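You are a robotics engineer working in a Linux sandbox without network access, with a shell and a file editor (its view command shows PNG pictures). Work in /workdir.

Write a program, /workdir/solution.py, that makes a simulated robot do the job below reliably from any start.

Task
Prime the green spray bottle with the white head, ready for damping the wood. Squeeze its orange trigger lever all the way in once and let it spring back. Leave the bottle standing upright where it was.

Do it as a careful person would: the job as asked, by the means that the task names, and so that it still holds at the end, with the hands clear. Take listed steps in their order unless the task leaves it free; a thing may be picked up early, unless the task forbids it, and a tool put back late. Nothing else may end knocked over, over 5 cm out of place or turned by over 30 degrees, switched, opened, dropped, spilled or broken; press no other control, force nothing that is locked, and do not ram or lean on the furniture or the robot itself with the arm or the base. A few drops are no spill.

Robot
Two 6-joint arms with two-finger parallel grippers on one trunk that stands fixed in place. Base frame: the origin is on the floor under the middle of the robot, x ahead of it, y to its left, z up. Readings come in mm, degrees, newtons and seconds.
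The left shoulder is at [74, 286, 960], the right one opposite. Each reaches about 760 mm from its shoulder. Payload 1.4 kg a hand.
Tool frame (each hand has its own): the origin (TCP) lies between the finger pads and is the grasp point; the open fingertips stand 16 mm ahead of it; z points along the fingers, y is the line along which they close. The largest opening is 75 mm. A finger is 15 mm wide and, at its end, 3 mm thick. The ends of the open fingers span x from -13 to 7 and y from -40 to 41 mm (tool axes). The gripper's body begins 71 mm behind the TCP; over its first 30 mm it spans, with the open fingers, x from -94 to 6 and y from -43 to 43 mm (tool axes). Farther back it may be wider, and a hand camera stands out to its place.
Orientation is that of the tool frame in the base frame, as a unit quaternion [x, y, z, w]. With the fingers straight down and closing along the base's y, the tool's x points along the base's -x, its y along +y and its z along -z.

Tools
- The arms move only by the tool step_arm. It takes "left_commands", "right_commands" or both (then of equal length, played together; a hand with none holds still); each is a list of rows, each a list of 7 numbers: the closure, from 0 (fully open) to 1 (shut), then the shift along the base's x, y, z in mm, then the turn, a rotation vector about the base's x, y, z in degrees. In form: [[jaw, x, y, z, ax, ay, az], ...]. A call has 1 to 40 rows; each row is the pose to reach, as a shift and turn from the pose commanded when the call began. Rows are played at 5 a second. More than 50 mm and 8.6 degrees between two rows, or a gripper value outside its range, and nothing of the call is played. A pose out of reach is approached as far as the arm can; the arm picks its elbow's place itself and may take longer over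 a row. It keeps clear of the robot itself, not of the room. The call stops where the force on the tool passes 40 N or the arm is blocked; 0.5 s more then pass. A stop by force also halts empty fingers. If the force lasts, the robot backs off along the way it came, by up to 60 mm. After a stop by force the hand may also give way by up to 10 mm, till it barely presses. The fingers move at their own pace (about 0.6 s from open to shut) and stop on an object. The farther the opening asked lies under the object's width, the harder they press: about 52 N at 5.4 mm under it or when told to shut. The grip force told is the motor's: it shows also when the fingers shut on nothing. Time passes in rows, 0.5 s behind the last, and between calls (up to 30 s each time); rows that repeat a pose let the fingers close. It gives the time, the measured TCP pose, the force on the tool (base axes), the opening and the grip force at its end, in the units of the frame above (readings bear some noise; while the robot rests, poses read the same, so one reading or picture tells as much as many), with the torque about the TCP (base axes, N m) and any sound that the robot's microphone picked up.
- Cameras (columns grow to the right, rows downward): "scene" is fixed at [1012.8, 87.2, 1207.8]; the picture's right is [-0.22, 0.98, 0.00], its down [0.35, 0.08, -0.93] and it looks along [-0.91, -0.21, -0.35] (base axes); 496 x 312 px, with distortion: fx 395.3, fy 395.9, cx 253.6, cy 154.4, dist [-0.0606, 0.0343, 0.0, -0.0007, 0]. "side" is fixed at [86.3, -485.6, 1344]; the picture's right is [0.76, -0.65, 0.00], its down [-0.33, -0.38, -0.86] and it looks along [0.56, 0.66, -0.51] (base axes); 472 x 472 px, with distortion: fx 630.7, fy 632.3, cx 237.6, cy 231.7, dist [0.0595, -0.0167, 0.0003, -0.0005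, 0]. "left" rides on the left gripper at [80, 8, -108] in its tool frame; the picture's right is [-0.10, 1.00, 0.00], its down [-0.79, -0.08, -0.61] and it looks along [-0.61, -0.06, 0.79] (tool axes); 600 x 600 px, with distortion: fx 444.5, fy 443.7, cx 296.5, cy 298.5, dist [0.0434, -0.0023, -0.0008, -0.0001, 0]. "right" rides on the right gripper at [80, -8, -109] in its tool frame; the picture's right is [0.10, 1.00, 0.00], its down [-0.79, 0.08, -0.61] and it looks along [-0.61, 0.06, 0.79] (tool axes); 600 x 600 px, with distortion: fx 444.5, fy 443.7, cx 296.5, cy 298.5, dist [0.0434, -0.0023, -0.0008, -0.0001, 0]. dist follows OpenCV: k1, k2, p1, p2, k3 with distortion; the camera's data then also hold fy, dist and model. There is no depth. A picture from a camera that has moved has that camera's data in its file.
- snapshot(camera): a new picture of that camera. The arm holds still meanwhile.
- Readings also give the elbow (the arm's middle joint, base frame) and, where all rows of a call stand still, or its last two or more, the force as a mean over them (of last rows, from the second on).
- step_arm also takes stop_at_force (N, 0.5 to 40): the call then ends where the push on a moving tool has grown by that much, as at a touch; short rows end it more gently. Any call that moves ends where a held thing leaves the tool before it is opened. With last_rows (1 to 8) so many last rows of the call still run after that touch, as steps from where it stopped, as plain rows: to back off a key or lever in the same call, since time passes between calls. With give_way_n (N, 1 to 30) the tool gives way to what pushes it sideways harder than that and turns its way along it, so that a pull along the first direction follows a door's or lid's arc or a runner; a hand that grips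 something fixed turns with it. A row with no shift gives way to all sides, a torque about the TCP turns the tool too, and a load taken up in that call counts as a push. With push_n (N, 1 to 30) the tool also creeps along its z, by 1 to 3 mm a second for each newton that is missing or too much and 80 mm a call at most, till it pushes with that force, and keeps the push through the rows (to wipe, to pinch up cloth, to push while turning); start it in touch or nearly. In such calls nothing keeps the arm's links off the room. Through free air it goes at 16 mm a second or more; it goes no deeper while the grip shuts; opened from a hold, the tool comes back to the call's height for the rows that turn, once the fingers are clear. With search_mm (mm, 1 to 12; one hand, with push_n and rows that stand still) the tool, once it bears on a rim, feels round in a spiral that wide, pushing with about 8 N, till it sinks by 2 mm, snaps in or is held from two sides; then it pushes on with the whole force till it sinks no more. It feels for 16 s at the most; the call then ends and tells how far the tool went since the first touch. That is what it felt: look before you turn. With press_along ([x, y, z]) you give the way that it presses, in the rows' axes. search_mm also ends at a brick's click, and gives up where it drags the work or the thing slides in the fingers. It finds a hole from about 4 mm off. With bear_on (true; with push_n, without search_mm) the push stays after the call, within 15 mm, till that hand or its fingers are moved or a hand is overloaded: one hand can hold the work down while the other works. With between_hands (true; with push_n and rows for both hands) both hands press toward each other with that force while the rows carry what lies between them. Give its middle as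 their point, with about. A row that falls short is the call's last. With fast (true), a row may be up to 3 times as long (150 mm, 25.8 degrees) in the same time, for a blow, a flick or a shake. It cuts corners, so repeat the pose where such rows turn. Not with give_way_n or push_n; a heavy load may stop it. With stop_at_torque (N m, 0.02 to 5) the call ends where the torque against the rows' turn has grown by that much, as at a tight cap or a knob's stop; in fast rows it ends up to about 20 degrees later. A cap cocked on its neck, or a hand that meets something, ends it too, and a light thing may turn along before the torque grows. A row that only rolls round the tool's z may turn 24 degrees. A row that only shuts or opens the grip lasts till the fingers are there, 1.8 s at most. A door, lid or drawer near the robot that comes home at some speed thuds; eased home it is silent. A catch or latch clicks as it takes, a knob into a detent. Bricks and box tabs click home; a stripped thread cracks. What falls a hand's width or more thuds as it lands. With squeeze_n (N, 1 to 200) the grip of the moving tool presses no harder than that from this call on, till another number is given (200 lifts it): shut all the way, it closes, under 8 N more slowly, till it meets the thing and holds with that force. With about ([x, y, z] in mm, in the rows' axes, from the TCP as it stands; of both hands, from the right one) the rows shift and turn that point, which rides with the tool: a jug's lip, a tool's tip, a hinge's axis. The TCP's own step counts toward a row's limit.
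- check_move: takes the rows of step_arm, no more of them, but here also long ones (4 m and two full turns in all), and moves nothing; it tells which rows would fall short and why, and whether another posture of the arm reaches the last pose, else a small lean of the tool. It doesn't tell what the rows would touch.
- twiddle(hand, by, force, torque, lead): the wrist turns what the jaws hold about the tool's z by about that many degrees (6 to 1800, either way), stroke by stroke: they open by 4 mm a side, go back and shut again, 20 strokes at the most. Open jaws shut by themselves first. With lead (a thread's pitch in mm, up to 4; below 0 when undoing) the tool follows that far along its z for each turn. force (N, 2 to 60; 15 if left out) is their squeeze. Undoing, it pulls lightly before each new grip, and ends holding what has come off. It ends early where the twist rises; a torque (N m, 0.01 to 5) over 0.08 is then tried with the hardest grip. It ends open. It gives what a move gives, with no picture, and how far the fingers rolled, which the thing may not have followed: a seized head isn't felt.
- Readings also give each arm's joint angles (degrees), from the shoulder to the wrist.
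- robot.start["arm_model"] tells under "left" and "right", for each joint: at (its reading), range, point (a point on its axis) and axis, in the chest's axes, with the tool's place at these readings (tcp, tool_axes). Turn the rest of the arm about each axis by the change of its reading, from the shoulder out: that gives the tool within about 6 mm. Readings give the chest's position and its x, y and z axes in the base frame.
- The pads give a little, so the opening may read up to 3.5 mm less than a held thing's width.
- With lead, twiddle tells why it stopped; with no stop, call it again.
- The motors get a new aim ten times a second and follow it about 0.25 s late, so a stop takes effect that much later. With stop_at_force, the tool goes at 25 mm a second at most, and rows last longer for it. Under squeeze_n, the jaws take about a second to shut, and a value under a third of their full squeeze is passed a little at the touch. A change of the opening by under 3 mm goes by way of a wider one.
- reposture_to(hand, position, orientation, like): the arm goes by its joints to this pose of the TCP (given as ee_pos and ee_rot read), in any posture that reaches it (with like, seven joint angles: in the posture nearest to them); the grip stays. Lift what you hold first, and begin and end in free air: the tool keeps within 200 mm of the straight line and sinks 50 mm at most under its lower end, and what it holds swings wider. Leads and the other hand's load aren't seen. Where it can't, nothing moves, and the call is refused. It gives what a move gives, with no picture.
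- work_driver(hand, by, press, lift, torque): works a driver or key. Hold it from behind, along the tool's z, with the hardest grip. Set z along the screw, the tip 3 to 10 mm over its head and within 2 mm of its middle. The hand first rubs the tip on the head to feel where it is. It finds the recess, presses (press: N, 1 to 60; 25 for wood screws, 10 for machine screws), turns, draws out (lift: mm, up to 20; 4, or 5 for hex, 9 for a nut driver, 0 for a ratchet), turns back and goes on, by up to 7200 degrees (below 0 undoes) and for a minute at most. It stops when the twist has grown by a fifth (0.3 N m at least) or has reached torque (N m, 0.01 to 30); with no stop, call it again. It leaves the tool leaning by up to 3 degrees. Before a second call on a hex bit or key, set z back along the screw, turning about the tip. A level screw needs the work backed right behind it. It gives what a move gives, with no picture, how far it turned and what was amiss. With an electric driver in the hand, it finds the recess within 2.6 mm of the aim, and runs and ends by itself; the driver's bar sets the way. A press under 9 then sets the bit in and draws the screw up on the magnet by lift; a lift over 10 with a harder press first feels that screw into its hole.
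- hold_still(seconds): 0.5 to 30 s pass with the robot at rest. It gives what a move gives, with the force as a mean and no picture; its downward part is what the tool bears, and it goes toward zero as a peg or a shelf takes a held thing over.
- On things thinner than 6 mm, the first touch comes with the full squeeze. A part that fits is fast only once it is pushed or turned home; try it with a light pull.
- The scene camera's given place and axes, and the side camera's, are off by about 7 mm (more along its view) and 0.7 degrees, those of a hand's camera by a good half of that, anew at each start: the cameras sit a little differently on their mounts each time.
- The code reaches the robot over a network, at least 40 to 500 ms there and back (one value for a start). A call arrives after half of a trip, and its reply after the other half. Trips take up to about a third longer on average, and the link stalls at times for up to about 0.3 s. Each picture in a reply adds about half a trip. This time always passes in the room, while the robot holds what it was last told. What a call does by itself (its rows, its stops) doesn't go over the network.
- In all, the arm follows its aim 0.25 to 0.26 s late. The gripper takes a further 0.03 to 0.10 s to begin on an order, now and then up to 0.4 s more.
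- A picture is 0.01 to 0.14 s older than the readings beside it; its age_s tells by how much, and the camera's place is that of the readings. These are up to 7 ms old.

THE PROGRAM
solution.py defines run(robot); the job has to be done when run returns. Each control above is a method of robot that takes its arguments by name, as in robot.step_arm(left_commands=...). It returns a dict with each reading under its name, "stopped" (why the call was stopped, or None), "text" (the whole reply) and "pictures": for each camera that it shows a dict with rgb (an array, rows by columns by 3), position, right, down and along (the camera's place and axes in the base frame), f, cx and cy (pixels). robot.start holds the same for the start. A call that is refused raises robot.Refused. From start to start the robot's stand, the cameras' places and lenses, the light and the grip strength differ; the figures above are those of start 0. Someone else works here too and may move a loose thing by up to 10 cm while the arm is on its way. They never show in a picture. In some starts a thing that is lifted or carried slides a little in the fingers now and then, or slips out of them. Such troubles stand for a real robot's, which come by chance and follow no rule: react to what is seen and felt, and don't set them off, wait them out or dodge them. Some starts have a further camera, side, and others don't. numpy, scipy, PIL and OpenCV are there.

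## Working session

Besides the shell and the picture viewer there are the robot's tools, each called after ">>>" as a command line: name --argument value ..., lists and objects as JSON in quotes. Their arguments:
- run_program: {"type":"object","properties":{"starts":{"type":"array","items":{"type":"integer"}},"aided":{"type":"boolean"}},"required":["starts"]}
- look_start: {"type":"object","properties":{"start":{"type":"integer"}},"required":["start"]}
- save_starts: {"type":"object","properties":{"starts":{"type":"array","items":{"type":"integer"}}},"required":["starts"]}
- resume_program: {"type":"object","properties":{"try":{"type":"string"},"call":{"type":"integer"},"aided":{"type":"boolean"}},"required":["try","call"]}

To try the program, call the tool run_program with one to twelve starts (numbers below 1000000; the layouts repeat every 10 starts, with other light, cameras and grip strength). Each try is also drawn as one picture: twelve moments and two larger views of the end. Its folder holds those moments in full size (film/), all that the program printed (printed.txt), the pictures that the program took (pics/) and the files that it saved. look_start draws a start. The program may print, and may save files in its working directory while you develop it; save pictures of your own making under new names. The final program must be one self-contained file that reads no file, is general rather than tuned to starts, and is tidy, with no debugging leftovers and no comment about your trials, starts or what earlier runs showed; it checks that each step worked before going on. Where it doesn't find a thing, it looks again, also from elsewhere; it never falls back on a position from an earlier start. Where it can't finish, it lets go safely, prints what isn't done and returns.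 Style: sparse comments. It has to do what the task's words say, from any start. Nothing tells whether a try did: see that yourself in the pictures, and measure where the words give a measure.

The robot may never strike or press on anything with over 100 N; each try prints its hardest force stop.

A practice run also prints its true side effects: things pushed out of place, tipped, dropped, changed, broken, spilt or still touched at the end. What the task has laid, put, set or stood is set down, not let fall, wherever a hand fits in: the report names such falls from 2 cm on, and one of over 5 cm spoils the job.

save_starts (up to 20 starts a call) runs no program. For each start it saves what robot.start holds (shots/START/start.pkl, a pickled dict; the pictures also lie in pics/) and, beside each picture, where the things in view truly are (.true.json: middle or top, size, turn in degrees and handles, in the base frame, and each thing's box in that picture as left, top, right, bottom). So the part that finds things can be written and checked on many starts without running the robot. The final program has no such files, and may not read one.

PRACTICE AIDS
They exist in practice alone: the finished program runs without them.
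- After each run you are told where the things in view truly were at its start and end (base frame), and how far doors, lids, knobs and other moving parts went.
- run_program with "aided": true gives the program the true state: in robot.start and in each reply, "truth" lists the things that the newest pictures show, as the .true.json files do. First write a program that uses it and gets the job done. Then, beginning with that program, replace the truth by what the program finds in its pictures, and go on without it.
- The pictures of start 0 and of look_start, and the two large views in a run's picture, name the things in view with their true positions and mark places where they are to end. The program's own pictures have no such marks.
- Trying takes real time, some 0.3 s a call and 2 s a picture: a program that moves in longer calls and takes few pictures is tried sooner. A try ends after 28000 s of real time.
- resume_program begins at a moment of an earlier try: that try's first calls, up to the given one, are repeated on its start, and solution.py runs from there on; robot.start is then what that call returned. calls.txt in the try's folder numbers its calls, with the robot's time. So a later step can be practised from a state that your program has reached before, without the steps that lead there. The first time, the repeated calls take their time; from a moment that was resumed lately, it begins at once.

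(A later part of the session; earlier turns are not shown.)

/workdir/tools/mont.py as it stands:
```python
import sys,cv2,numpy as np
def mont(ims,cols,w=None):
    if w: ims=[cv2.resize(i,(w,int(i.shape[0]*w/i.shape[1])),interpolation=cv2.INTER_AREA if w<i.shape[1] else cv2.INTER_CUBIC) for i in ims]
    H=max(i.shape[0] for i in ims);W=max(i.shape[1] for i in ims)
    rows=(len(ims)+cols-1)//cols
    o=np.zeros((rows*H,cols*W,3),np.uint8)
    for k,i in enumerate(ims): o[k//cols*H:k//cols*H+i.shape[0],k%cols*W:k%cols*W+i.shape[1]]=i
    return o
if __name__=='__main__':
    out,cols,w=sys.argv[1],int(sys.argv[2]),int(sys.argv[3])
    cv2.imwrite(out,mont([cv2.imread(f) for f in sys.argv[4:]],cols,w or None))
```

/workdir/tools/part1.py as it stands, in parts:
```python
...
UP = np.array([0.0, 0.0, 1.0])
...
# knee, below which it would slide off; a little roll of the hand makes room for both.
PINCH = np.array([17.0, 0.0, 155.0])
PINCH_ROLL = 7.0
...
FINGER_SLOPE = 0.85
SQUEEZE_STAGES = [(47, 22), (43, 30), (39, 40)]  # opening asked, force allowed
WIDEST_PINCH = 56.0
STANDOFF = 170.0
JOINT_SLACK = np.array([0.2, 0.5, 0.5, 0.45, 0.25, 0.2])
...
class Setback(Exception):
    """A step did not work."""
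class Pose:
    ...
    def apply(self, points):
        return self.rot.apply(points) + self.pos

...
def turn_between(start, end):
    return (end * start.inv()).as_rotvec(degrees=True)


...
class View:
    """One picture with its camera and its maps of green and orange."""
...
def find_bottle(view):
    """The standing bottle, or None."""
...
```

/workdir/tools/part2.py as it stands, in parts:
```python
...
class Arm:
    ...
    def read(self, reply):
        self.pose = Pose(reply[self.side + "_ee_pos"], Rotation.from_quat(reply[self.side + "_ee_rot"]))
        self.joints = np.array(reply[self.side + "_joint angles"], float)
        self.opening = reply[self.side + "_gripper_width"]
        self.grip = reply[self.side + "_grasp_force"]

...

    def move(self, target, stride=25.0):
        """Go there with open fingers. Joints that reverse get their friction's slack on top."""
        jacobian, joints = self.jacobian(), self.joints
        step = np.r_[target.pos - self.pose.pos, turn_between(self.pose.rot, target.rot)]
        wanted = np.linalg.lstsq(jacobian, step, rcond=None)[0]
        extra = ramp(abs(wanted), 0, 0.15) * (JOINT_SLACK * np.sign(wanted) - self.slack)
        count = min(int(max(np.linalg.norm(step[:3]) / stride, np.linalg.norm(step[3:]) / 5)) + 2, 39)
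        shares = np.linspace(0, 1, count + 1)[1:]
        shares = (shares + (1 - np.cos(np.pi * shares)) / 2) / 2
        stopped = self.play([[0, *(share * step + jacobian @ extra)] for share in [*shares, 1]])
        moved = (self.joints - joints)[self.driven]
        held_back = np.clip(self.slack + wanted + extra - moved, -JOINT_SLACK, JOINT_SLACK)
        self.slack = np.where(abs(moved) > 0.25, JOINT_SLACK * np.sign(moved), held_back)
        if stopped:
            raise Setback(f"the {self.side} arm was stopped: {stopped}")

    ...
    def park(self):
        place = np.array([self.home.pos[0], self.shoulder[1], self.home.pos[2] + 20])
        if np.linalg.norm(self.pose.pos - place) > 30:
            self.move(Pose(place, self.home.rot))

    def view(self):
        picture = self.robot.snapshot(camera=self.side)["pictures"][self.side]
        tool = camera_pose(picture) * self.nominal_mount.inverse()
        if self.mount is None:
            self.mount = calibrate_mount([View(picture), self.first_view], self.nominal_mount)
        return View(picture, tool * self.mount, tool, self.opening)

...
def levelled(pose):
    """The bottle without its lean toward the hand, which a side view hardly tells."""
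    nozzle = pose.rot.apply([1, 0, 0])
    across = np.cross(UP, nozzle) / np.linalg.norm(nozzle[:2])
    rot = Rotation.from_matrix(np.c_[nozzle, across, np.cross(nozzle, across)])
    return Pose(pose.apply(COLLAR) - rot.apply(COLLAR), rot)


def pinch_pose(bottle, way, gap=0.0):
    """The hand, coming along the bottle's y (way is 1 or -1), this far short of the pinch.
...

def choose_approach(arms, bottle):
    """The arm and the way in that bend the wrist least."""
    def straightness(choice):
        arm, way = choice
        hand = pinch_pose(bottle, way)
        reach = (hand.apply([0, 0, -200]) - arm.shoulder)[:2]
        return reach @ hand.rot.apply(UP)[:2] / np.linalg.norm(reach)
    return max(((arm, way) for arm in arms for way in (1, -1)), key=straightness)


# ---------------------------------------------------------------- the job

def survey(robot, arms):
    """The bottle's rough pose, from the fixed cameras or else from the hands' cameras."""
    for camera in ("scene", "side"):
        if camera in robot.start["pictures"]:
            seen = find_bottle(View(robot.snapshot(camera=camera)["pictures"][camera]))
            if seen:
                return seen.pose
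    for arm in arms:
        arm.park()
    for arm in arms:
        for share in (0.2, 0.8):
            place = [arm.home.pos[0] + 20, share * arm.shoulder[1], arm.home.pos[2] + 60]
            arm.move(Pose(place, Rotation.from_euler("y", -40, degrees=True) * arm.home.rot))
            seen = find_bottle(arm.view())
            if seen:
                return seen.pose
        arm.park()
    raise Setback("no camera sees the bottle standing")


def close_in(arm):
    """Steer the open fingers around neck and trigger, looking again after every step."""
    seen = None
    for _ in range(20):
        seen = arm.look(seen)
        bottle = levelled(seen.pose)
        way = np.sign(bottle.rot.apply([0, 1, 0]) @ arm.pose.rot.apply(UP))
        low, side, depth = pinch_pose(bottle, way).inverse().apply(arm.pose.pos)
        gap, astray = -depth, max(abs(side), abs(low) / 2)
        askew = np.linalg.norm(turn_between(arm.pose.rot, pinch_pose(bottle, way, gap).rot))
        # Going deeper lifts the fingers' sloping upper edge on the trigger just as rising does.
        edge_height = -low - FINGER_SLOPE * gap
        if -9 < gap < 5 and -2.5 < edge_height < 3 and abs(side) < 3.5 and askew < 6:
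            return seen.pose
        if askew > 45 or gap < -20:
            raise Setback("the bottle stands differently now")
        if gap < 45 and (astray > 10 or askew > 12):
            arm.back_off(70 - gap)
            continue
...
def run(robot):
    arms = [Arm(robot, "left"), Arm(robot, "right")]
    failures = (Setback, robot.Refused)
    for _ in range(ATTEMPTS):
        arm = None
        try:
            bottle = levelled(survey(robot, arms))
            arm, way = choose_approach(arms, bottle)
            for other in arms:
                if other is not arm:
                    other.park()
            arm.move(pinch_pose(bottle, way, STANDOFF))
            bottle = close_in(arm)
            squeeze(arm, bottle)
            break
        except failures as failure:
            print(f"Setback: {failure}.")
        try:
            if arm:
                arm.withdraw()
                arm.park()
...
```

>>> run_program --starts '[7,12,3]'

```text
start 7: the program ran to its end; ended at 50 s after 20 calls; force stops 0; side effects: none; picture: runs/013_start7/film.png
truly, at the start (base frame, mm): water spray bottle trigger middle [665.0, -11.0, 980.0], turned to -0.0 degrees (shut 0.0, open 20.0); water spray bottle middle [665.0, -42.0, 912.0], turned -90.0 degrees
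truly, at the end (base frame, mm): water spray bottle trigger middle [664.0, -12.0, 980.0], turned to -0.0 degrees (shut 0.0, open 20.0); water spray bottle middle [665.0, -42.0, 912.0], turned -89.0 degrees; right long clamp screw handle middle [906.0, -127.0, 852.0], turned to -0.0 degrees (shut -3024.0, open 1080.0); left long clamp screw handle middle [901.0, 182.0, 852.0], turned to 0.0 degrees (shut -3888.0, open 216.0); pine scrap middle [840.0, -330.0, 809.0], turned -20.0 degrees
truly, parts that move: water spray bottle trigger turns from 0 (shut) to 20 (open) degrees: -0 at the start, -0 to 20 on the way, -0 at the end; right long clamp screw handle turns from -3024 (shut) to 1080 (open) degrees: -0 at the start, -0 to -0 on the way, -0 at the end; left long clamp screw handle turns from -3888 (shut) to 216 (open) degrees: 0 at the start, 0 to 0 on the way, 0 at the end; right long clamp clutch tab turns from 0 (shut) to 9 (open) degrees: -0 at the start, -0 to -0 on the way, -0 at the end; right long clamp sliding jaw slides from 68 (shut) to 1000 (open) mm: 871.4 at the start, 871.4 to 871.4 on the way, 871.4 at the end; left long clamp clutch tab turns from 0 (shut) to 9 (open) degrees: -0 at the start, -0 to -0 on the way, -0 at the end; left long clamp sliding jaw slides from 68 (shut) to 1000 (open) mm: 876.5 at the start, 876.5 to 876.5 on the way, 876.5 at the end; left long clamp swivel pad slides from -27 (shut) to 2 (open) mm: 0 at the start, 0 to 0 on the way, 0 at the end
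Done: the trigger went all the way in once and sprang back; the bottle stands.

start 12: the program ran to its end; ended at 49 s after 22 calls; force stops 0; side effects: none; picture: runs/013_start12/film.png
truly, at the start (base frame, mm): water spray bottle trigger middle [565.0, -11.0, 980.0], turned to -0.0 degrees (shut 0.0, open 20.0); water spray bottle middle [565.0, -42.0, 912.0], turned -90.0 degrees
truly, at the end (base frame, mm): water spray bottle trigger middle [565.0, -10.0, 980.0], turned to -0.0 degrees (shut 0.0, open 20.0); water spray bottle middle [565.0, -40.0, 912.0], turned -90.0 degrees; right long clamp screw handle middle [806.0, -127.0, 852.0], turned to -0.0 degrees (shut -3024.0, open 1080.0); left long clamp screw handle middle [801.0, 182.0, 852.0], turned to 0.0 degrees (shut -3888.0, open 216.0); right long clamp clutch tab middle [850.0, -177.0, 853.0], turned to -0.0 degrees (shut 0.0, open 9.0)
truly, parts that move: water spray bottle trigger turns from 0 (shut) to 20 (open) degrees: -0 at the start, -0 to 18.7 on the way, -0 at the end; right long clamp screw handle turns from -3024 (shut) to 1080 (open) degrees: -0 at the start, -0 to -0 on the way, -0 at the end; left long clamp screw handle turns from -3888 (shut) to 216 (open) degrees: 0 at the start, 0 to 0 on the way, 0 at the end; right long clamp clutch tab turns from 0 (shut) to 9 (open) degrees: -0 at the start, -0 to -0 on the way, -0 at the end; right long clamp sliding jaw slides from 68 (shut) to 1000 (open) mm: 871.4 at the start, 871.4 to 871.4 on the way, 871.4 at the end; right long clamp swivel pad slides from -21 (shut) to 8 (open) mm: -0 at the start, -0 to -0 on the way, -0 at the end; left long clamp sliding jaw slides from 68 (shut) to 1000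 (open) mm: 876.5 at the start, 876.5 to 876.5 on the way, 876.5 at the end; left long clamp swivel pad slides from -27 (shut) to 2 (open) mm: 0 at the start, 0 to 0 on the way, 0 at the end
Done: the trigger went all the way in once and sprang back; the bottle stands.

start 3: the program ran to its end; ended at 60 s after 22 calls; force stops 0; side effects: none; picture: runs/013_start3/film.png
truly, at the start (base frame, mm): water spray bottle trigger middle [565.0, -61.0, 980.0], turned to -0.0 degrees (shut 0.0, open 20.0); water spray bottle middle [565.0, -92.0, 912.0], turned -90.0 degrees
truly, at the end (base frame, mm): water spray bottle trigger middle [562.0, -62.0, 980.0], turned to -0.0 degrees (shut 0.0, open 20.0); water spray bottle middle [564.0, -93.0, 912.0], turned -86.0 degrees; left long clamp screw handle middle [801.0, 132.0, 852.0], turned to 0.0 degrees (shut -3888.0, open 216.0); pine scrap middle [740.0, -380.0, 809.0], turned -20.0 degrees
truly, parts that move: water spray bottle trigger turns from 0 (shut) to 20 (open) degrees: -0 at the start, -0 to 17.9 on the way, -0 at the end; right long clamp screw handle turns from -3024 (shut) to 1080 (open) degrees: -0 at the start, -0 to -0 on the way, -0 at the end; left long clamp screw handle turns from -3888 (shut) to 216 (open) degrees: 0 at the start, 0 to 0 on the way, 0 at the end; right long clamp clutch tab turns from 0 (shut) to 9 (open) degrees: -0 at the start, -0 to -0 on the way, -0 at the end; right long clamp sliding jaw slides from 68 (shut) to 1000 (open) mm: 871.4 at the start, 871.4 to 871.4 on the way, 871.4 at the end; right long clamp swivel pad slides from -21 (shut) to 8 (open) mm: -0 at the start, -0 to -0 on the way, -0 at the end; near cross clamp sliding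 jaw slides from 68 (shut) to 1000 (open) mm: 458.2 at the start, 458.2 to 458.2 on the way, 458.2 at the end
Done: the trigger went all the way in once and sprang back; the bottle stands.
```

```bash
cd /workdir && for s in 7 12 3; do echo == $s; tail -n 12 runs/013_start$s/log.txt; done; f=(); for s in 7 12 3; do f+=($(ls runs/013_start$s/pics/*_right.png | tail -n 5 | head -n 4)); done; python tools/mont.py /tmp/m.png 4 450 ${f[@]}
```

```text
== 7
   move right [622.8 -33.8 974. ] err [ 1.  -1.1 -1.7] [ 0.1 -0.1  0.2] [ 33.1  40.6   0.   97.9 -48.6 123.6  12. ]
look gap 31.0 up -0.6 side -0.9 edge -26.9 askew [ 0.3 -0.1  0.2] match 0.68 [654.7 -50.3 986.4] [89.4 -3.1  4.7]
   move right [638.5 -32.1 977.1] err [-0.3  1.1  2.4] [ 0.1  0.2 -0.2] [ 32.3  42.8   0.   92.9 -45.7 122.9  12.2]
look gap 16.0 up 3.2 side 0.9 edge -10.4 askew [ 0.1  0.1 -0.4] match 0.78 [655.4 -49.5 985.3] [89.7 -4.4  5.1]
   move right [651.5 -32.3 975.8] err [-0.7  0.6  0. ] [ 0.  -0.   0.2] [ 31.4  45.    0.   89.1 -44.  122.   12.2]
look gap 3.3 up 2.2 side 0.5 edge -0.6 askew [0.  0.1 0.6] match 0.76 [655.5 -49.5 985. ] [88.9 -5.2  5.1]
   jaws [652.8 -34.6 972.8] 55.0 18.7 None
lever 21.2
   jaws [653.4 -32.5 974.4] 75.2 0.1 None
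lever -0.6
   move right [523.6 -30.6 970. ] err [ 0.2  1.  -4.7] [0.2 0.1 0.2] [ 41.2  28.    0.  121.1 -58.9 131.4  12.4]
look gap 127.5 up -8.2 side 4.1 edge -116.6 askew [ 0.1  0.2 -2. ] match 0.84 [652.8 -49.4 988.7] [91.8 -2.9  5.2]
== 12
   move right [546.3 -35.8 945.7] err [-0.9 -1.4  1.3] [-0.1  0.1  0.1] [ 39.9  35.3   0.  115.8 -61.1 132.7   5.5]
look gap 28.3 up 0.6 side -2.7 edge -23.4 askew [-0.1  0.1  0.7] match 0.61 [574.8 -50.5 958.8] [86.6 -0.2 -1.5]
   move right [561.9 -33.9 945. ] err [-0.5  0.2 -0.4] [ 0.4 -0.1 -0.2] [ 38.8  37.6   0.  111.9 -59.5 131.7   5.8]
look gap 12.6 up -0.9 side -1.0 edge -11.6 askew [ 0.4 -0.   0. ] match 0.76 [574.7 -49.3 959.5] [87.1  0.4 -1.6]
   move right [576.3 -33.1 946. ] err [0.7 0.5 0.9] [0. 0. 0.] [ 37.8  39.2   0.  108.5 -57.7 130.7   5.8]
look gap -1.5 up -1.1 side -0.1 edge 0.1 askew [ 0.5 -0.  -0.1] match 0.73 [575.  -48.7 960.6] [87.2  1.  -1.7]
   jaws [577.6 -37.8 940.9] 54.9 16.1 None
lever 19.5
   jaws [577.1 -32.9 941.9] 74.7 0.1 None
lever -0.0
   move right [447.  -25.6 943. ] err [-0.3  1.1  0.1] [0.3 0.1 0.2] [ 51.5  26.3   0.  132.6 -68.  144.1   6.3]
look gap 126.3 up -0.3 side 8.2 edge -107.6 askew [ 0.6  0.6 -1.7] match 0.74 [573.9 -51.2 956.2] [89.1 -1.9 -2.1]
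== 3
   move right [544.2 -82.8 965.4] err [-0.2  1.1 -0.4] [-0.   0.1  0.3] [ 33.7  26.8   0.  124.9 -61.9 123.4   6.2]
look gap 17.4 up -0.1 side 1.0 edge -14.9 askew [-0.5 -0.2  1.1] match 0.80 [ 562.4 -100.   978.4] [89.2 -3.8 -0.2]
   move right [560.7 -82.8 964.9] err [-1.   1.2 -0.4] [-0.1  0.2  0.1] [ 32.2  28.9   0.  121.3 -60.3 121.9   6.1]
look gap 3.4 up -0.3 side 1.3 edge -3.2 askew [-0.8 -0.   1.9] match 0.88 [ 564.7 -100.3  978. ] [88.5 -3.  -0.1]
   move right [565.  -83.9 965.3] err [0.5 0.3 0.6] [-0.1 -0.2  0.1] [ 31.8  29.4   0.  120.5 -60.  121.3   6.1]
look gap 2.1 up -0.4 side 0.8 edge -2.2 askew [-0.9 -0.2  1.6] match 0.78 [ 567.8 -100.8  978.6] [88.9 -2.   0.1]
   jaws [566.3 -87.6 963.5] 55.6 18.0 None
lever 19.3
   jaws [566.  -85.1 962.6] 75.0 0.0 None
lever 0.0
   move right [436.3 -84.2 964.6] err [0.3 1.9 1.1] [ 0.8 -0.2 -0.3] [ 45.   13.3   0.  146.  -69.2 134.9   6.5]
look gap 120.9 up -2.5 side 9.9 edge -105.2 askew [-0.1  0.2 -5. ] match 0.80 [560.  -99.4 979.1] [95.  -3.3 -0.2]
```

View /tmp/m.png

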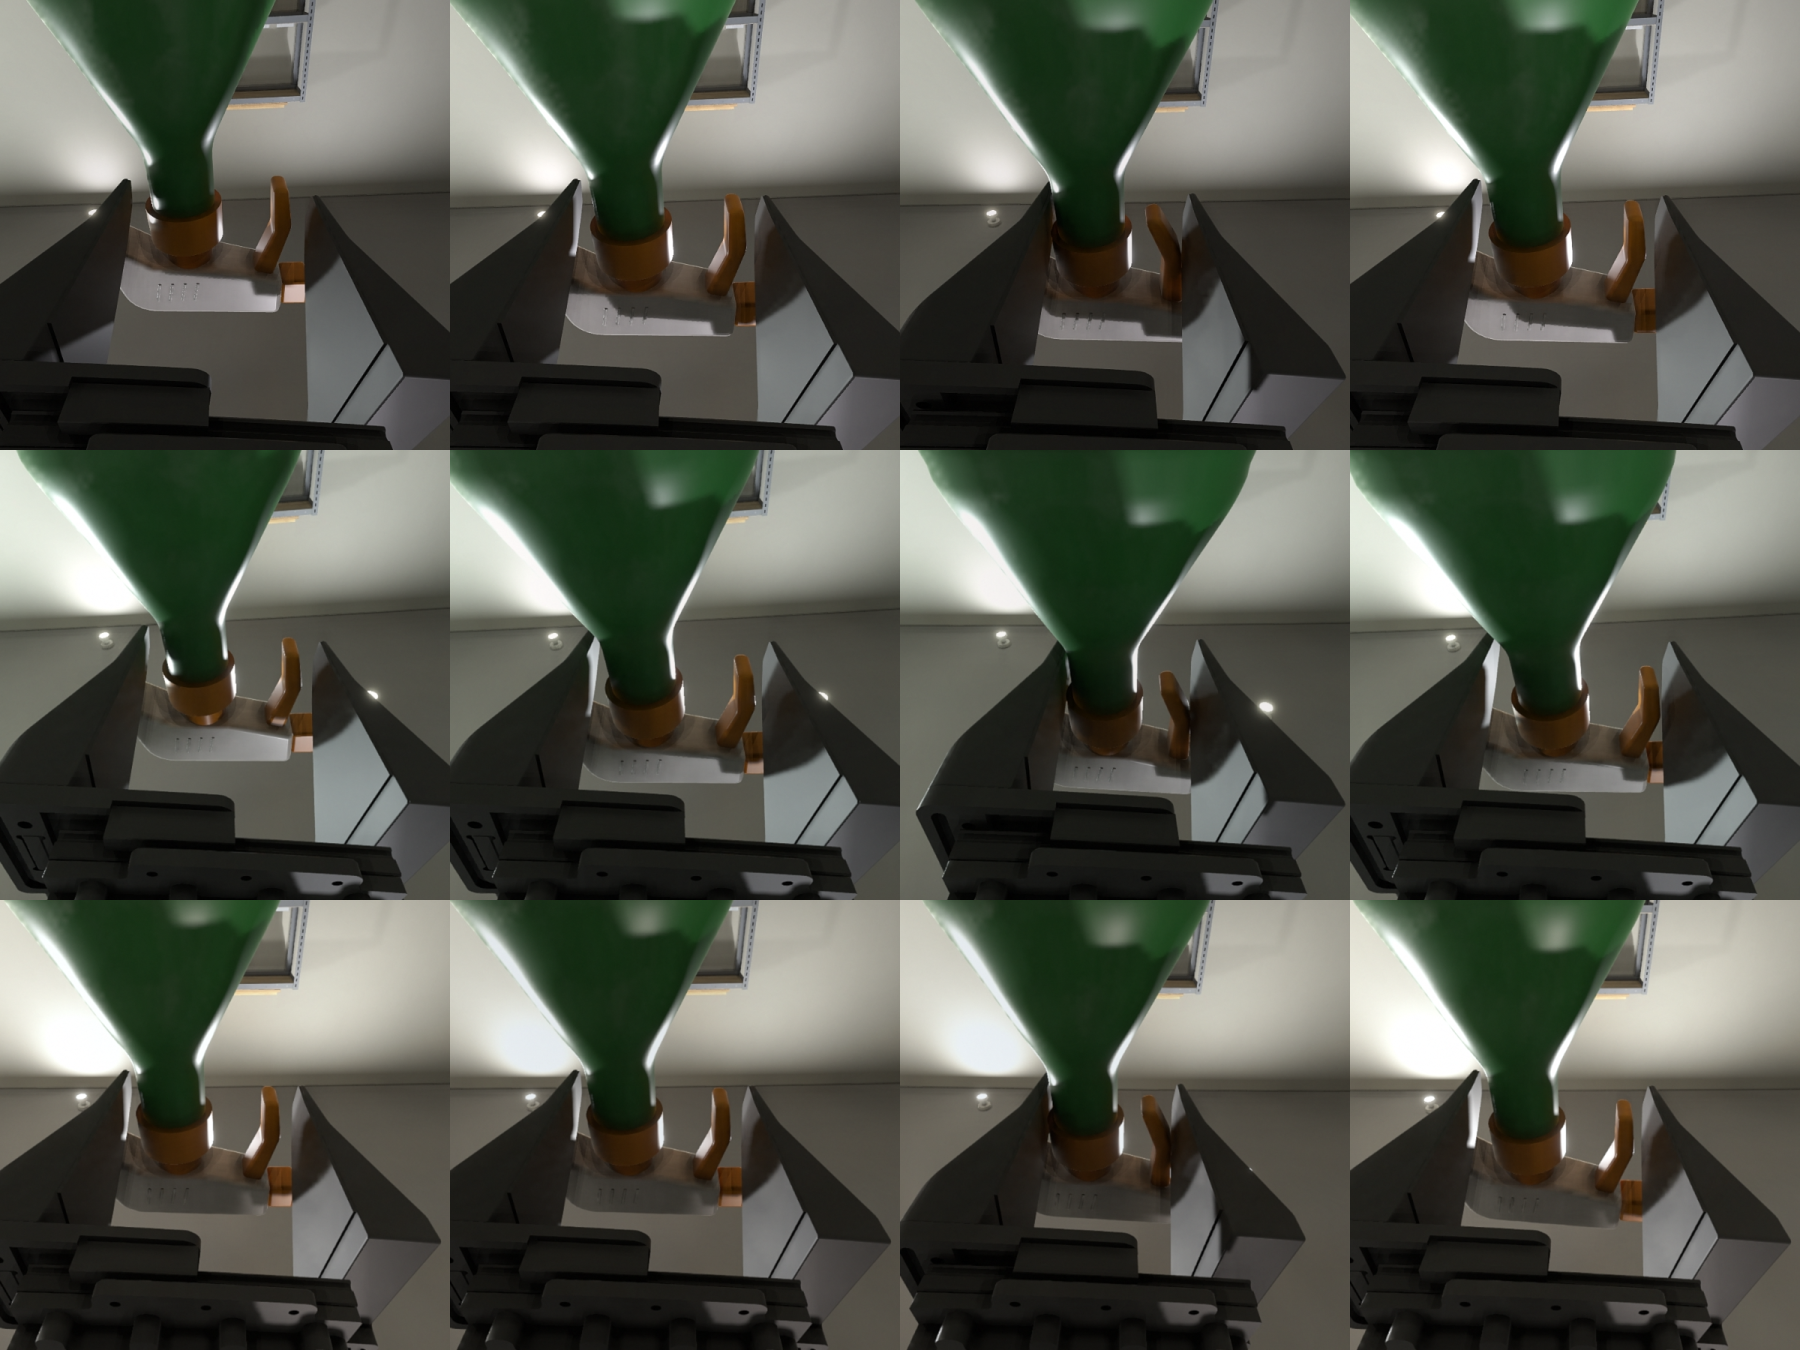

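```bash
cd /workdir && python - <<'E'
p=open('tools/part1.py').read()
p=p.replace('PINCH = np.array([17.0, 0.0, 155.0])','PINCH = np.array([16.5, 0.0, 156.0])')
p=p.replace('''SQUEEZE_STAGES = [(47, 22), (43, 30), (39, 40)]  # opening asked, force allowed
WIDEST_PINCH = 56.0
''','''SQUEEZE_STAGES = [(47, 35), (43, 45), (39, 45)]  # opening asked, force allowed
WIDEST_PINCH = 56.0
''')
open('tools/part1.py','w').write(p)
p=open('tools/part2.py').read()
p=p.replace('''    def move(self, target, stride=25.0):
        """Go there with open fingers. Joints that reverse get their friction's slack on top."""
        jacobian, joints = self.jacobian(), self.joints
        step = np.r_[target.pos - self.pose.pos, turn_between(self.pose.rot, target.rot)]
''','''    def step_to(self, target):
        return np.r_[target.pos - self.pose.pos, turn_between(self.pose.rot, target.rot)]

    def reaches(self, target):
        rows = [[0.0, *self.step_to(target).tolist()]]
        return "fall short" not in self.robot.check_move(**{self.side + "_commands": rows})["text"]

    def move(self, target, stride=25.0):
        """Go there with open fingers. Joints that reverse get their friction's slack on top."""
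        jacobian, joints, step = self.jacobian(), self.joints, self.step_to(target)
''')
a=p.index('def choose_approach(');b=p.index('def close_in(')
p=p[:a]+'''# ---------------------------------------------------------------- the job

def survey(robot, arms):
    """The bottle's rough pose, from the fixed cameras or else from the hands' cameras."""
    for camera in ("scene", "side"):
        if camera in robot.start["pictures"]:
            seen = find_bottle(View(robot.snapshot(camera=camera)["pictures"][camera]))
            if seen and seen.match > 0.68:  # a half hidden bottle gives a false heading
                return seen.pose
    for arm in arms:
        arm.park()
    for arm in arms:
        for share in (0.2, 0.8):
            place = [arm.home.pos[0] + 20, share * arm.shoulder[1], arm.home.pos[2] + 60]
            arm.move(Pose(place, Rotation.from_euler("y", -40, degrees=True) * arm.home.rot))
            seen = find_bottle(arm.view())
            if seen and seen.match > 0.55:
                return seen.pose
        arm.park()
    raise Setback("no camera sees the bottle standing")


def choose_approach(arms, bottle):
    """The arm and the first pose before the bottle that bend the wrist least. Parks the other arm."""
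    def bend(choice):
        arm, hand = choice
        reach = (hand.pos - arm.shoulder)[:2]
        return -reach @ hand.rot.apply(UP)[:2] / np.linalg.norm(reach)

    choices = [(arm, pinch_pose(bottle, way, STANDOFF)) for arm in arms for way in (1, -1)]
    for arm, hand in sorted(choices, key=bend)[:2]:
        for other in arms:
            if other is not arm:
                other.park()
        if arm.reaches(hand):
            return arm, hand
    raise Setback("neither arm reaches the bottle's side")


'''+p[b:]
p=p.replace('''            bottle = levelled(survey(robot, arms))
            arm, way = choose_approach(arms, bottle)
            for other in arms:
                if other is not arm:
                    other.park()
            arm.move(pinch_pose(bottle, way, STANDOFF))
''','''            arm, hand = choose_approach(arms, levelled(survey(robot, arms)))
            arm.move(hand)
''')
open('tools/part2.py','w').write(p)
E
cat tools/part1.py tools/part2.py tools/dev.py > solution.py; python -c "import solution"; rm -f log.txt
```

```text
(no output)
```

>>> run_program --starts '[7,12,3,20,21,22]'

```text
start 7: the program ran to its end; ended at 50 s after 21 calls; force stops 0; side effects: none; picture: runs/014_start7/film.png
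truly, at the start (base frame, mm): water spray bottle trigger middle [665.0, -11.0, 980.0], turned to -0.0 degrees (shut 0.0, open 20.0); water spray bottle middle [665.0, -42.0, 912.0], turned -90.0 degrees
truly, at the end (base frame, mm): water spray bottle trigger middle [664.0, -7.0, 980.0], turned to -0.0 degrees (shut 0.0, open 20.0); water spray bottle middle [664.0, -38.0, 912.0], turned -90.0 degrees; right long clamp screw handle middle [906.0, -127.0, 852.0], turned to -0.0 degrees (shut -3024.0, open 1080.0); left long clamp screw handle middle [901.0, 182.0, 852.0], turned to 0.0 degrees (shut -3888.0, open 216.0); pine scrap middle [840.0, -330.0, 809.0], turned -20.0 degrees
truly, parts that move: water spray bottle trigger turns from 0 (shut) to 20 (open) degrees: -0 at the start, -0 to 20 on the way, -0 at the end; right long clamp screw handle turns from -3024 (shut) to 1080 (open) degrees: -0 at the start, -0 to -0 on the way, -0 at the end; left long clamp screw handle turns from -3888 (shut) to 216 (open) degrees: 0 at the start, 0 to 0 on the way, 0 at the end; right long clamp clutch tab turns from 0 (shut) to 9 (open) degrees: -0 at the start, -0 to -0 on the way, -0 at the end; right long clamp sliding jaw slides from 68 (shut) to 1000 (open) mm: 871.4 at the start, 871.4 to 871.4 on the way, 871.4 at the end; left long clamp clutch tab turns from 0 (shut) to 9 (open) degrees: -0 at the start, -0 to -0 on the way, -0 at the end; left long clamp sliding jaw slides from 68 (shut) to 1000 (open) mm: 876.5 at the start, 876.5 to 876.5 on the way, 876.5 at the end; left long clamp swivel pad slides from -27 (shut) to 2 (open) mm: 0 at the start, 0 to 0 on the way, 0 at the end
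Done: the trigger went all the way in once and sprang back; the bottle stands.

start 12: the program ran to its end; ended at 56 s after 25 calls; force stops 0; side effects: none; picture: runs/014_start12/film.png
truly, at the start (base frame, mm): water spray bottle trigger middle [565.0, -11.0, 980.0], turned to -0.0 degrees (shut 0.0, open 20.0); water spray bottle middle [565.0, -42.0, 912.0], turned -90.0 degrees
truly, at the end (base frame, mm): water spray bottle trigger middle [561.0, -4.0, 980.0], turned to -0.0 degrees (shut 0.0, open 20.0); water spray bottle middle [563.0, -35.0, 912.0], turned -87.0 degrees; right long clamp screw handle middle [806.0, -127.0, 852.0], turned to -0.0 degrees (shut -3024.0, open 1080.0); left long clamp screw handle middle [801.0, 182.0, 852.0], turned to 0.0 degrees (shut -3888.0, open 216.0); right long clamp clutch tab middle [850.0, -177.0, 853.0], turned to -0.0 degrees (shut 0.0, open 9.0)
truly, parts that move: water spray bottle trigger turns from 0 (shut) to 20 (open) degrees: -0 at the start, -0 to 20 on the way, -0 at the end; right long clamp screw handle turns from -3024 (shut) to 1080 (open) degrees: -0 at the start, -0 to -0 on the way, -0 at the end; left long clamp screw handle turns from -3888 (shut) to 216 (open) degrees: 0 at the start, 0 to 0 on the way, 0 at the end; right long clamp clutch tab turns from 0 (shut) to 9 (open) degrees: -0 at the start, -0 to -0 on the way, -0 at the end; right long clamp sliding jaw slides from 68 (shut) to 1000 (open) mm: 871.4 at the start, 871.4 to 871.4 on the way, 871.4 at the end; right long clamp swivel pad slides from -21 (shut) to 8 (open) mm: -0 at the start, -0 to -0 on the way, -0 at the end; left long clamp sliding jaw slides from 68 (shut) to 1000 (open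) mm: 876.5 at the start, 876.5 to 876.5 on the way, 876.5 at the end; left long clamp swivel pad slides from -27 (shut) to 2 (open) mm: 0 at the start, 0 to 0 on the way, 0 at the end
Done: the trigger went all the way in once and sprang back; the bottle stands.

start 3: the program ran to its end; ended at 54 s after 21 calls; force stops 0; side effects: none; picture: runs/014_start3/film.png
truly, at the start (base frame, mm): water spray bottle trigger middle [565.0, -61.0, 980.0], turned to -0.0 degrees (shut 0.0, open 20.0); water spray bottle middle [565.0, -92.0, 912.0], turned -90.0 degrees
truly, at the end (base frame, mm): water spray bottle trigger middle [560.0, -56.0, 980.0], turned to -0.0 degrees (shut 0.0, open 20.0); water spray bottle middle [563.0, -86.0, 912.0], turned -86.0 degrees; left long clamp screw handle middle [801.0, 132.0, 852.0], turned to 0.0 degrees (shut -3888.0, open 216.0); pine scrap middle [740.0, -380.0, 809.0], turned -20.0 degrees
truly, parts that move: water spray bottle trigger turns from 0 (shut) to 20 (open) degrees: -0 at the start, -0 to 20 on the way, -0 at the end; right long clamp screw handle turns from -3024 (shut) to 1080 (open) degrees: -0 at the start, -0 to -0 on the way, -0 at the end; left long clamp screw handle turns from -3888 (shut) to 216 (open) degrees: 0 at the start, 0 to 0 on the way, 0 at the end; right long clamp clutch tab turns from 0 (shut) to 9 (open) degrees: -0 at the start, -0 to -0 on the way, -0 at the end; right long clamp sliding jaw slides from 68 (shut) to 1000 (open) mm: 871.4 at the start, 871.4 to 871.4 on the way, 871.4 at the end; right long clamp swivel pad slides from -21 (shut) to 8 (open) mm: -0 at the start, -0 to -0 on the way, -0 at the end; near cross clamp sliding jaw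 slides from 68 (shut) to 1000 (open) mm: 458.2 at the start, 458.2 to 458.2 on the way, 458.2 at the end
Done: the trigger went all the way in once and sprang back; the bottle stands.

start 20: the program ran to its end; ended at 58 s after 23 calls; force stops 0; side effects: none; picture: runs/014_start20/film.png
truly, at the start (base frame, mm): water spray bottle trigger middle [565.0, -61.0, 980.0], turned to -0.0 degrees (shut 0.0, open 20.0); water spray bottle middle [565.0, -92.0, 912.0], turned -90.0 degrees
truly, at the end (base frame, mm): water spray bottle trigger middle [560.0, -55.0, 980.0], turned to -0.0 degrees (shut 0.0, open 20.0); water spray bottle middle [562.0, -85.0, 912.0], turned -85.0 degrees; left long clamp screw handle middle [801.0, 132.0, 852.0], turned to 0.0 degrees (shut -3888.0, open 216.0); pine scrap middle [740.0, -380.0, 809.0], turned -20.0 degrees
truly, parts that move: water spray bottle trigger turns from 0 (shut) to 20 (open) degrees: -0 at the start, -0 to 20 on the way, -0 at the end; right long clamp screw handle turns from -3024 (shut) to 1080 (open) degrees: -0 at the start, -0 to -0 on the way, -0 at the end; left long clamp screw handle turns from -3888 (shut) to 216 (open) degrees: 0 at the start, 0 to 0 on the way, 0 at the end; right long clamp clutch tab turns from 0 (shut) to 9 (open) degrees: -0 at the start, -0 to -0 on the way, -0 at the end; right long clamp sliding jaw slides from 68 (shut) to 1000 (open) mm: 871.4 at the start, 871.4 to 871.4 on the way, 871.4 at the end; left long clamp clutch tab turns from 0 (shut) to 9 (open) degrees: -0 at the start, -0 to -0 on the way, -0 at the end; left long clamp sliding jaw slides from 68 (shut) to 1000 (open) mm: 876.5 at the start, 876.5 to 876.5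 on the way, 876.5 at the end; left long clamp swivel pad slides from -27 (shut) to 2 (open) mm: 0 at the start, 0 to 0 on the way, 0 at the end
Done: the trigger went all the way in once and sprang back; the bottle stands.

start 21: the program ran to its end; ended at 48 s after 21 calls; force stops 0; side effects: none; picture: runs/014_start21/film.png
truly, at the start (base frame, mm): water spray bottle trigger middle [665.0, -11.0, 980.0], turned to -0.0 degrees (shut 0.0, open 20.0); water spray bottle middle [665.0, -42.0, 912.0], turned -90.0 degrees
truly, at the end (base frame, mm): water spray bottle trigger middle [665.0, -9.0, 980.0], turned to -0.0 degrees (shut 0.0, open 20.0); water spray bottle middle [665.0, -40.0, 912.0], turned -90.0 degrees; right long clamp screw handle middle [906.0, -127.0, 852.0], turned to -0.0 degrees (shut -3024.0, open 1080.0); pine scrap middle [840.0, -330.0, 809.0], turned -20.0 degrees; right long clamp clutch tab middle [950.0, -177.0, 853.0], turned to -0.0 degrees (shut 0.0, open 9.0)
truly, parts that move: water spray bottle trigger turns from 0 (shut) to 20 (open) degrees: -0 at the start, -0 to 20 on the way, -0 at the end; right long clamp screw handle turns from -3024 (shut) to 1080 (open) degrees: -0 at the start, -0 to -0 on the way, -0 at the end; left long clamp screw handle turns from -3888 (shut) to 216 (open) degrees: 0 at the start, 0 to 0 on the way, 0 at the end; right long clamp clutch tab turns from 0 (shut) to 9 (open) degrees: -0 at the start, -0 to -0 on the way, -0 at the end; right long clamp sliding jaw slides from 68 (shut) to 1000 (open) mm: 871.4 at the start, 871.4 to 871.4 on the way, 871.4 at the end; near cross clamp sliding jaw slides from 68 (shut) to 1000 (open) mm: 458.2 at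 the start, 458.2 to 458.2 on the way, 458.2 at the end
Done: the trigger went all the way in once and sprang back; the bottle stands.

start 22: the program ran to its end; ended at 55 s after 27 calls; force stops 0; side effects: none; picture: runs/014_start22/film.png
truly, at the start (base frame, mm): water spray bottle trigger middle [565.0, -11.0, 980.0], turned to -0.0 degrees (shut 0.0, open 20.0); water spray bottle middle [565.0, -42.0, 912.0], turned -90.0 degrees
truly, at the end (base frame, mm): water spray bottle trigger middle [563.0, 5.0, 980.0], turned to -0.0 degrees (shut 0.0, open 20.0); water spray bottle middle [563.0, -25.0, 913.0], turned -87.0 degrees
truly, parts that move: water spray bottle trigger turns from 0 (shut) to 20 (open) degrees: -0 at the start, -0 to 20 on the way, -0 at the end; right long clamp screw handle turns from -3024 (shut) to 1080 (open) degrees: -0 at the start, -0 to -0 on the way, -0 at the end; left long clamp screw handle turns from -3888 (shut) to 216 (open) degrees: 0 at the start, 0 to 0 on the way, 0 at the end; right long clamp clutch tab turns from 0 (shut) to 9 (open) degrees: -0 at the start, -0 to -0 on the way, -0 at the end; right long clamp sliding jaw slides from 68 (shut) to 1000 (open) mm: 871.4 at the start, 871.4 to 871.4 on the way, 871.4 at the end; right long clamp swivel pad slides from -21 (shut) to 8 (open) mm: -0 at the start, -0 to -0 on the way, -0 at the end
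Done: the trigger went all the way in once and sprang back; the bottle stands.
```

```bash
cd /workdir && for d in runs/014_*; do echo == $d; grep -B2 -A1 -m1 jaws $d/log.txt; grep -c lever $d/log.txt; done
```

```text
== runs/014_start12
   move right [576.1 -34.8 938.3] err [-0.5 -1.8  0.7] [0. 0. 0.] [ 37.7  40.5   0.  108.9 -60.  130.6   4.8]
look gap -1.2 up -0.9 side -2.3 edge 0.1 askew [-0.1 -0.4 -0.6] match 0.74 [575.3 -48.4 959.9] [87.6  1.9 -1.7]
   jaws [577.9 -38.3 936.7] 52.5 33.2 None
lever 21.0
2
== runs/014_start20
   move right [582.2 -82.8 933.8] err [0.8 1.1 0.1] [-0.2  0.  -0. ] [ 31.8  37.6   0.  115.6 -63.1 125.    6.8]
look gap -2.2 up -2.3 side 0.6 edge -0.4 askew [-1.5  0.2 -1.2] match 0.61 [ 580.4 -100.6  955.7] [88.1  3.   1.2]
   jaws [583.1 -86.3 929.9] 51.2 30.5 None
lever 20.6
2
== runs/014_start21
   move right [663.7 -34.5 956.7] err [ 0.4  0.8 -0. ] [-0.1  0.  -0.1] [ 30.5  49.1   0.   86.6 -45.9 120.    8. ]
look gap 2.0 up 0.7 side 0.8 edge -1.0 askew [-0.4 -0.2 -0.4] match 0.73 [666.9 -52.1 975.5] [90.9 -1.8  1.5]
   jaws [664.6 -37.5 955.5] 53.5 30.5 None
lever 21.2
2
== runs/014_start22
   move right [572.6 -33.3 940.1] err [-0.4  0.5 -0.4] [-0.1  0.1  0.2] [ 38.2  40.1   0.  109.3 -60.2 131.1   3.1]
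look gap 1.0 up -0.5 side 0.2 edge -1.3 askew [ 0.  -0.6 -0.4] match 0.66 [573.9 -48.8 961.6] [87.6  2.  -3.4]
   jaws [574.2 -38.2 935.7] 48.0 6.9 None
lever None
4
== runs/014_start3
   move right [560.5 -83.  958.8] err [ 0.4  0.5 -0.8] [-0.1  0.1  0.1] [ 32.6  30.    0.  121.  -60.8 123.6   7.3]
look gap 0.9 up 0.7 side 0.5 edge -0.1 askew [0.  0.2 0.7] match 0.65 [561.9 -99.9 978. ] [88.4 -3.6 -0.1]
   jaws [561.2 -85.  957. ] 53.7 34.2 None
lever 21.4
2
== runs/014_start7
   move right [651.3 -32.1 969.2] err [-0.5 -0.   0.8] [0. 0. 0.] [ 31.6  46.    0.   89.5 -45.8 122.4  11.9]
look gap 2.8 up 2.9 side 0.2 edge 0.5 askew [-0.1 -0.2  0.3] match 0.84 [654.8 -50.  984.7] [88.9 -4.9  5.1]
   jaws [652.6 -34.3 967.3] 53.5 32.0 None
lever 21.2
2
```

```bash
cd /workdir && cat runs/014_start22/log.txt; python tools/mont.py /tmp/m.png 4 450 $(ls runs/014_start22/pics/*_right.png | tail -n 8)
```

```text
   move left [ 262.7  217.4 1035.9] err [  1.6 -82.5  -9.2] [ 0.1 -0.7  0.3] [18.6 -2.1  0.  93.8 87.6 90.2 18.6]
   move right [396.  -29.4 956. ] err [1.1 0.3 3.2] [ 0.5 -0.1  0.1] [ 54.2   6.5   0.  134.7 -28.3 139.4  26. ]
mount [-2.2  0.2  5.3  0.2  0.3 -0.1] 1.9
look gap 172.0 up 15.6 side 16.3 edge -130.6 askew [ 4.9 14.9  0.4] match 0.59 [569.7 -56.  960.7] [91.3 -3.2 -4.1]
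   move right [444.6 -44.5 931.7] err [-1.7 -0.7 -7.9] [-1.3  0.3 -0.2] [ 47.9  18.7   0.  135.3 -51.5 135.9  10.6]
look gap 128.8 up -6.0 side -5.1 edge -115.5 askew [-1.2  8.7  1.4] match 0.64 [574.3 -54.8 959.2] [89.9 -0.7 -4.4]
   move right [497.1 -37.5 940.6] err [2.5 2.2 2.6] [ 0.4 -0.2  0. ] [ 43.6  28.3   0.  126.8 -62.  133.4   5.3]
look gap 75.5 up 3.1 side -3.9 edge -61.1 askew [-0.3  2.4  3.1] match 0.63 [573.  -52.7 958.8] [87.  -1.2 -3.6]
   move right [531.3 -35.  939.2] err [0.  0.2 1.4] [ 0.1 -0.3  0.1] [ 41.6  35.3   0.  118.7 -64.5 134.6   3.2]
look gap 42.1 up 0.4 side -1.6 edge -35.4 askew [ 0.1 -0.3  0.4] match 0.82 [573.5 -51.  959.9] [86.7  0.3 -3.6]
   move right [550.3 -34.8 939.8] err [ 0.  -0.4  0.9] [-0.  -0.2 -0. ] [ 39.9  37.4   0.  114.7 -62.7 132.8   3.1]
look gap 23.1 up 0.2 side -1.5 edge -19.5 askew [ 0.  -0.5  0.2] match 0.69 [573.6 -49.8 960.7] [86.9  0.9 -3.4]
   move right [566.6 -34.2 940.5] err [ 0.2 -0.1  0.8] [ 0.1 -0.2 -0.1] [ 38.6  39.3   0.  110.9 -60.9 131.5   3.1]
look gap 6.9 up 0.5 side -0.7 edge -5.4 askew [ 0.1 -0.6 -0.7] match 0.75 [573.9 -49.  961.1] [87.7  1.8 -3.4]
   move right [572.6 -33.3 940.1] err [-0.4  0.5 -0.4] [-0.1  0.1  0.2] [ 38.2  40.1   0.  109.3 -60.2 131.1   3.1]
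look gap 1.0 up -0.5 side 0.2 edge -1.3 askew [ 0.  -0.6 -0.4] match 0.66 [573.9 -48.8 961.6] [87.6  2.  -3.4]
   jaws [574.2 -38.2 935.7] 48.0 6.9 None
lever None
   jaws [574.6 -38.6 935.5] 43.9 8.0 None
lever 20.5
   jaws [574.6 -38.8 935.5] 43.5 34.3 None
lever 18.8
   jaws [574.1 -31.8 935.6] 74.7 0.5 None
lever 1.5
   move right [442.  -27.  936.8] err [-2.2 -0.5  0.4] [ 0.9 -0.3 -0.3] [ 52.2  27.6   0.  133.6 -70.9 144.8   3.6]
look gap 121.6 up 1.1 side -3.7 edge -102.3 askew [ 0.2  0.2 -3.4] match 0.78 [564.8 -36.5 957. ] [90.9  0.5 -4. ]
```

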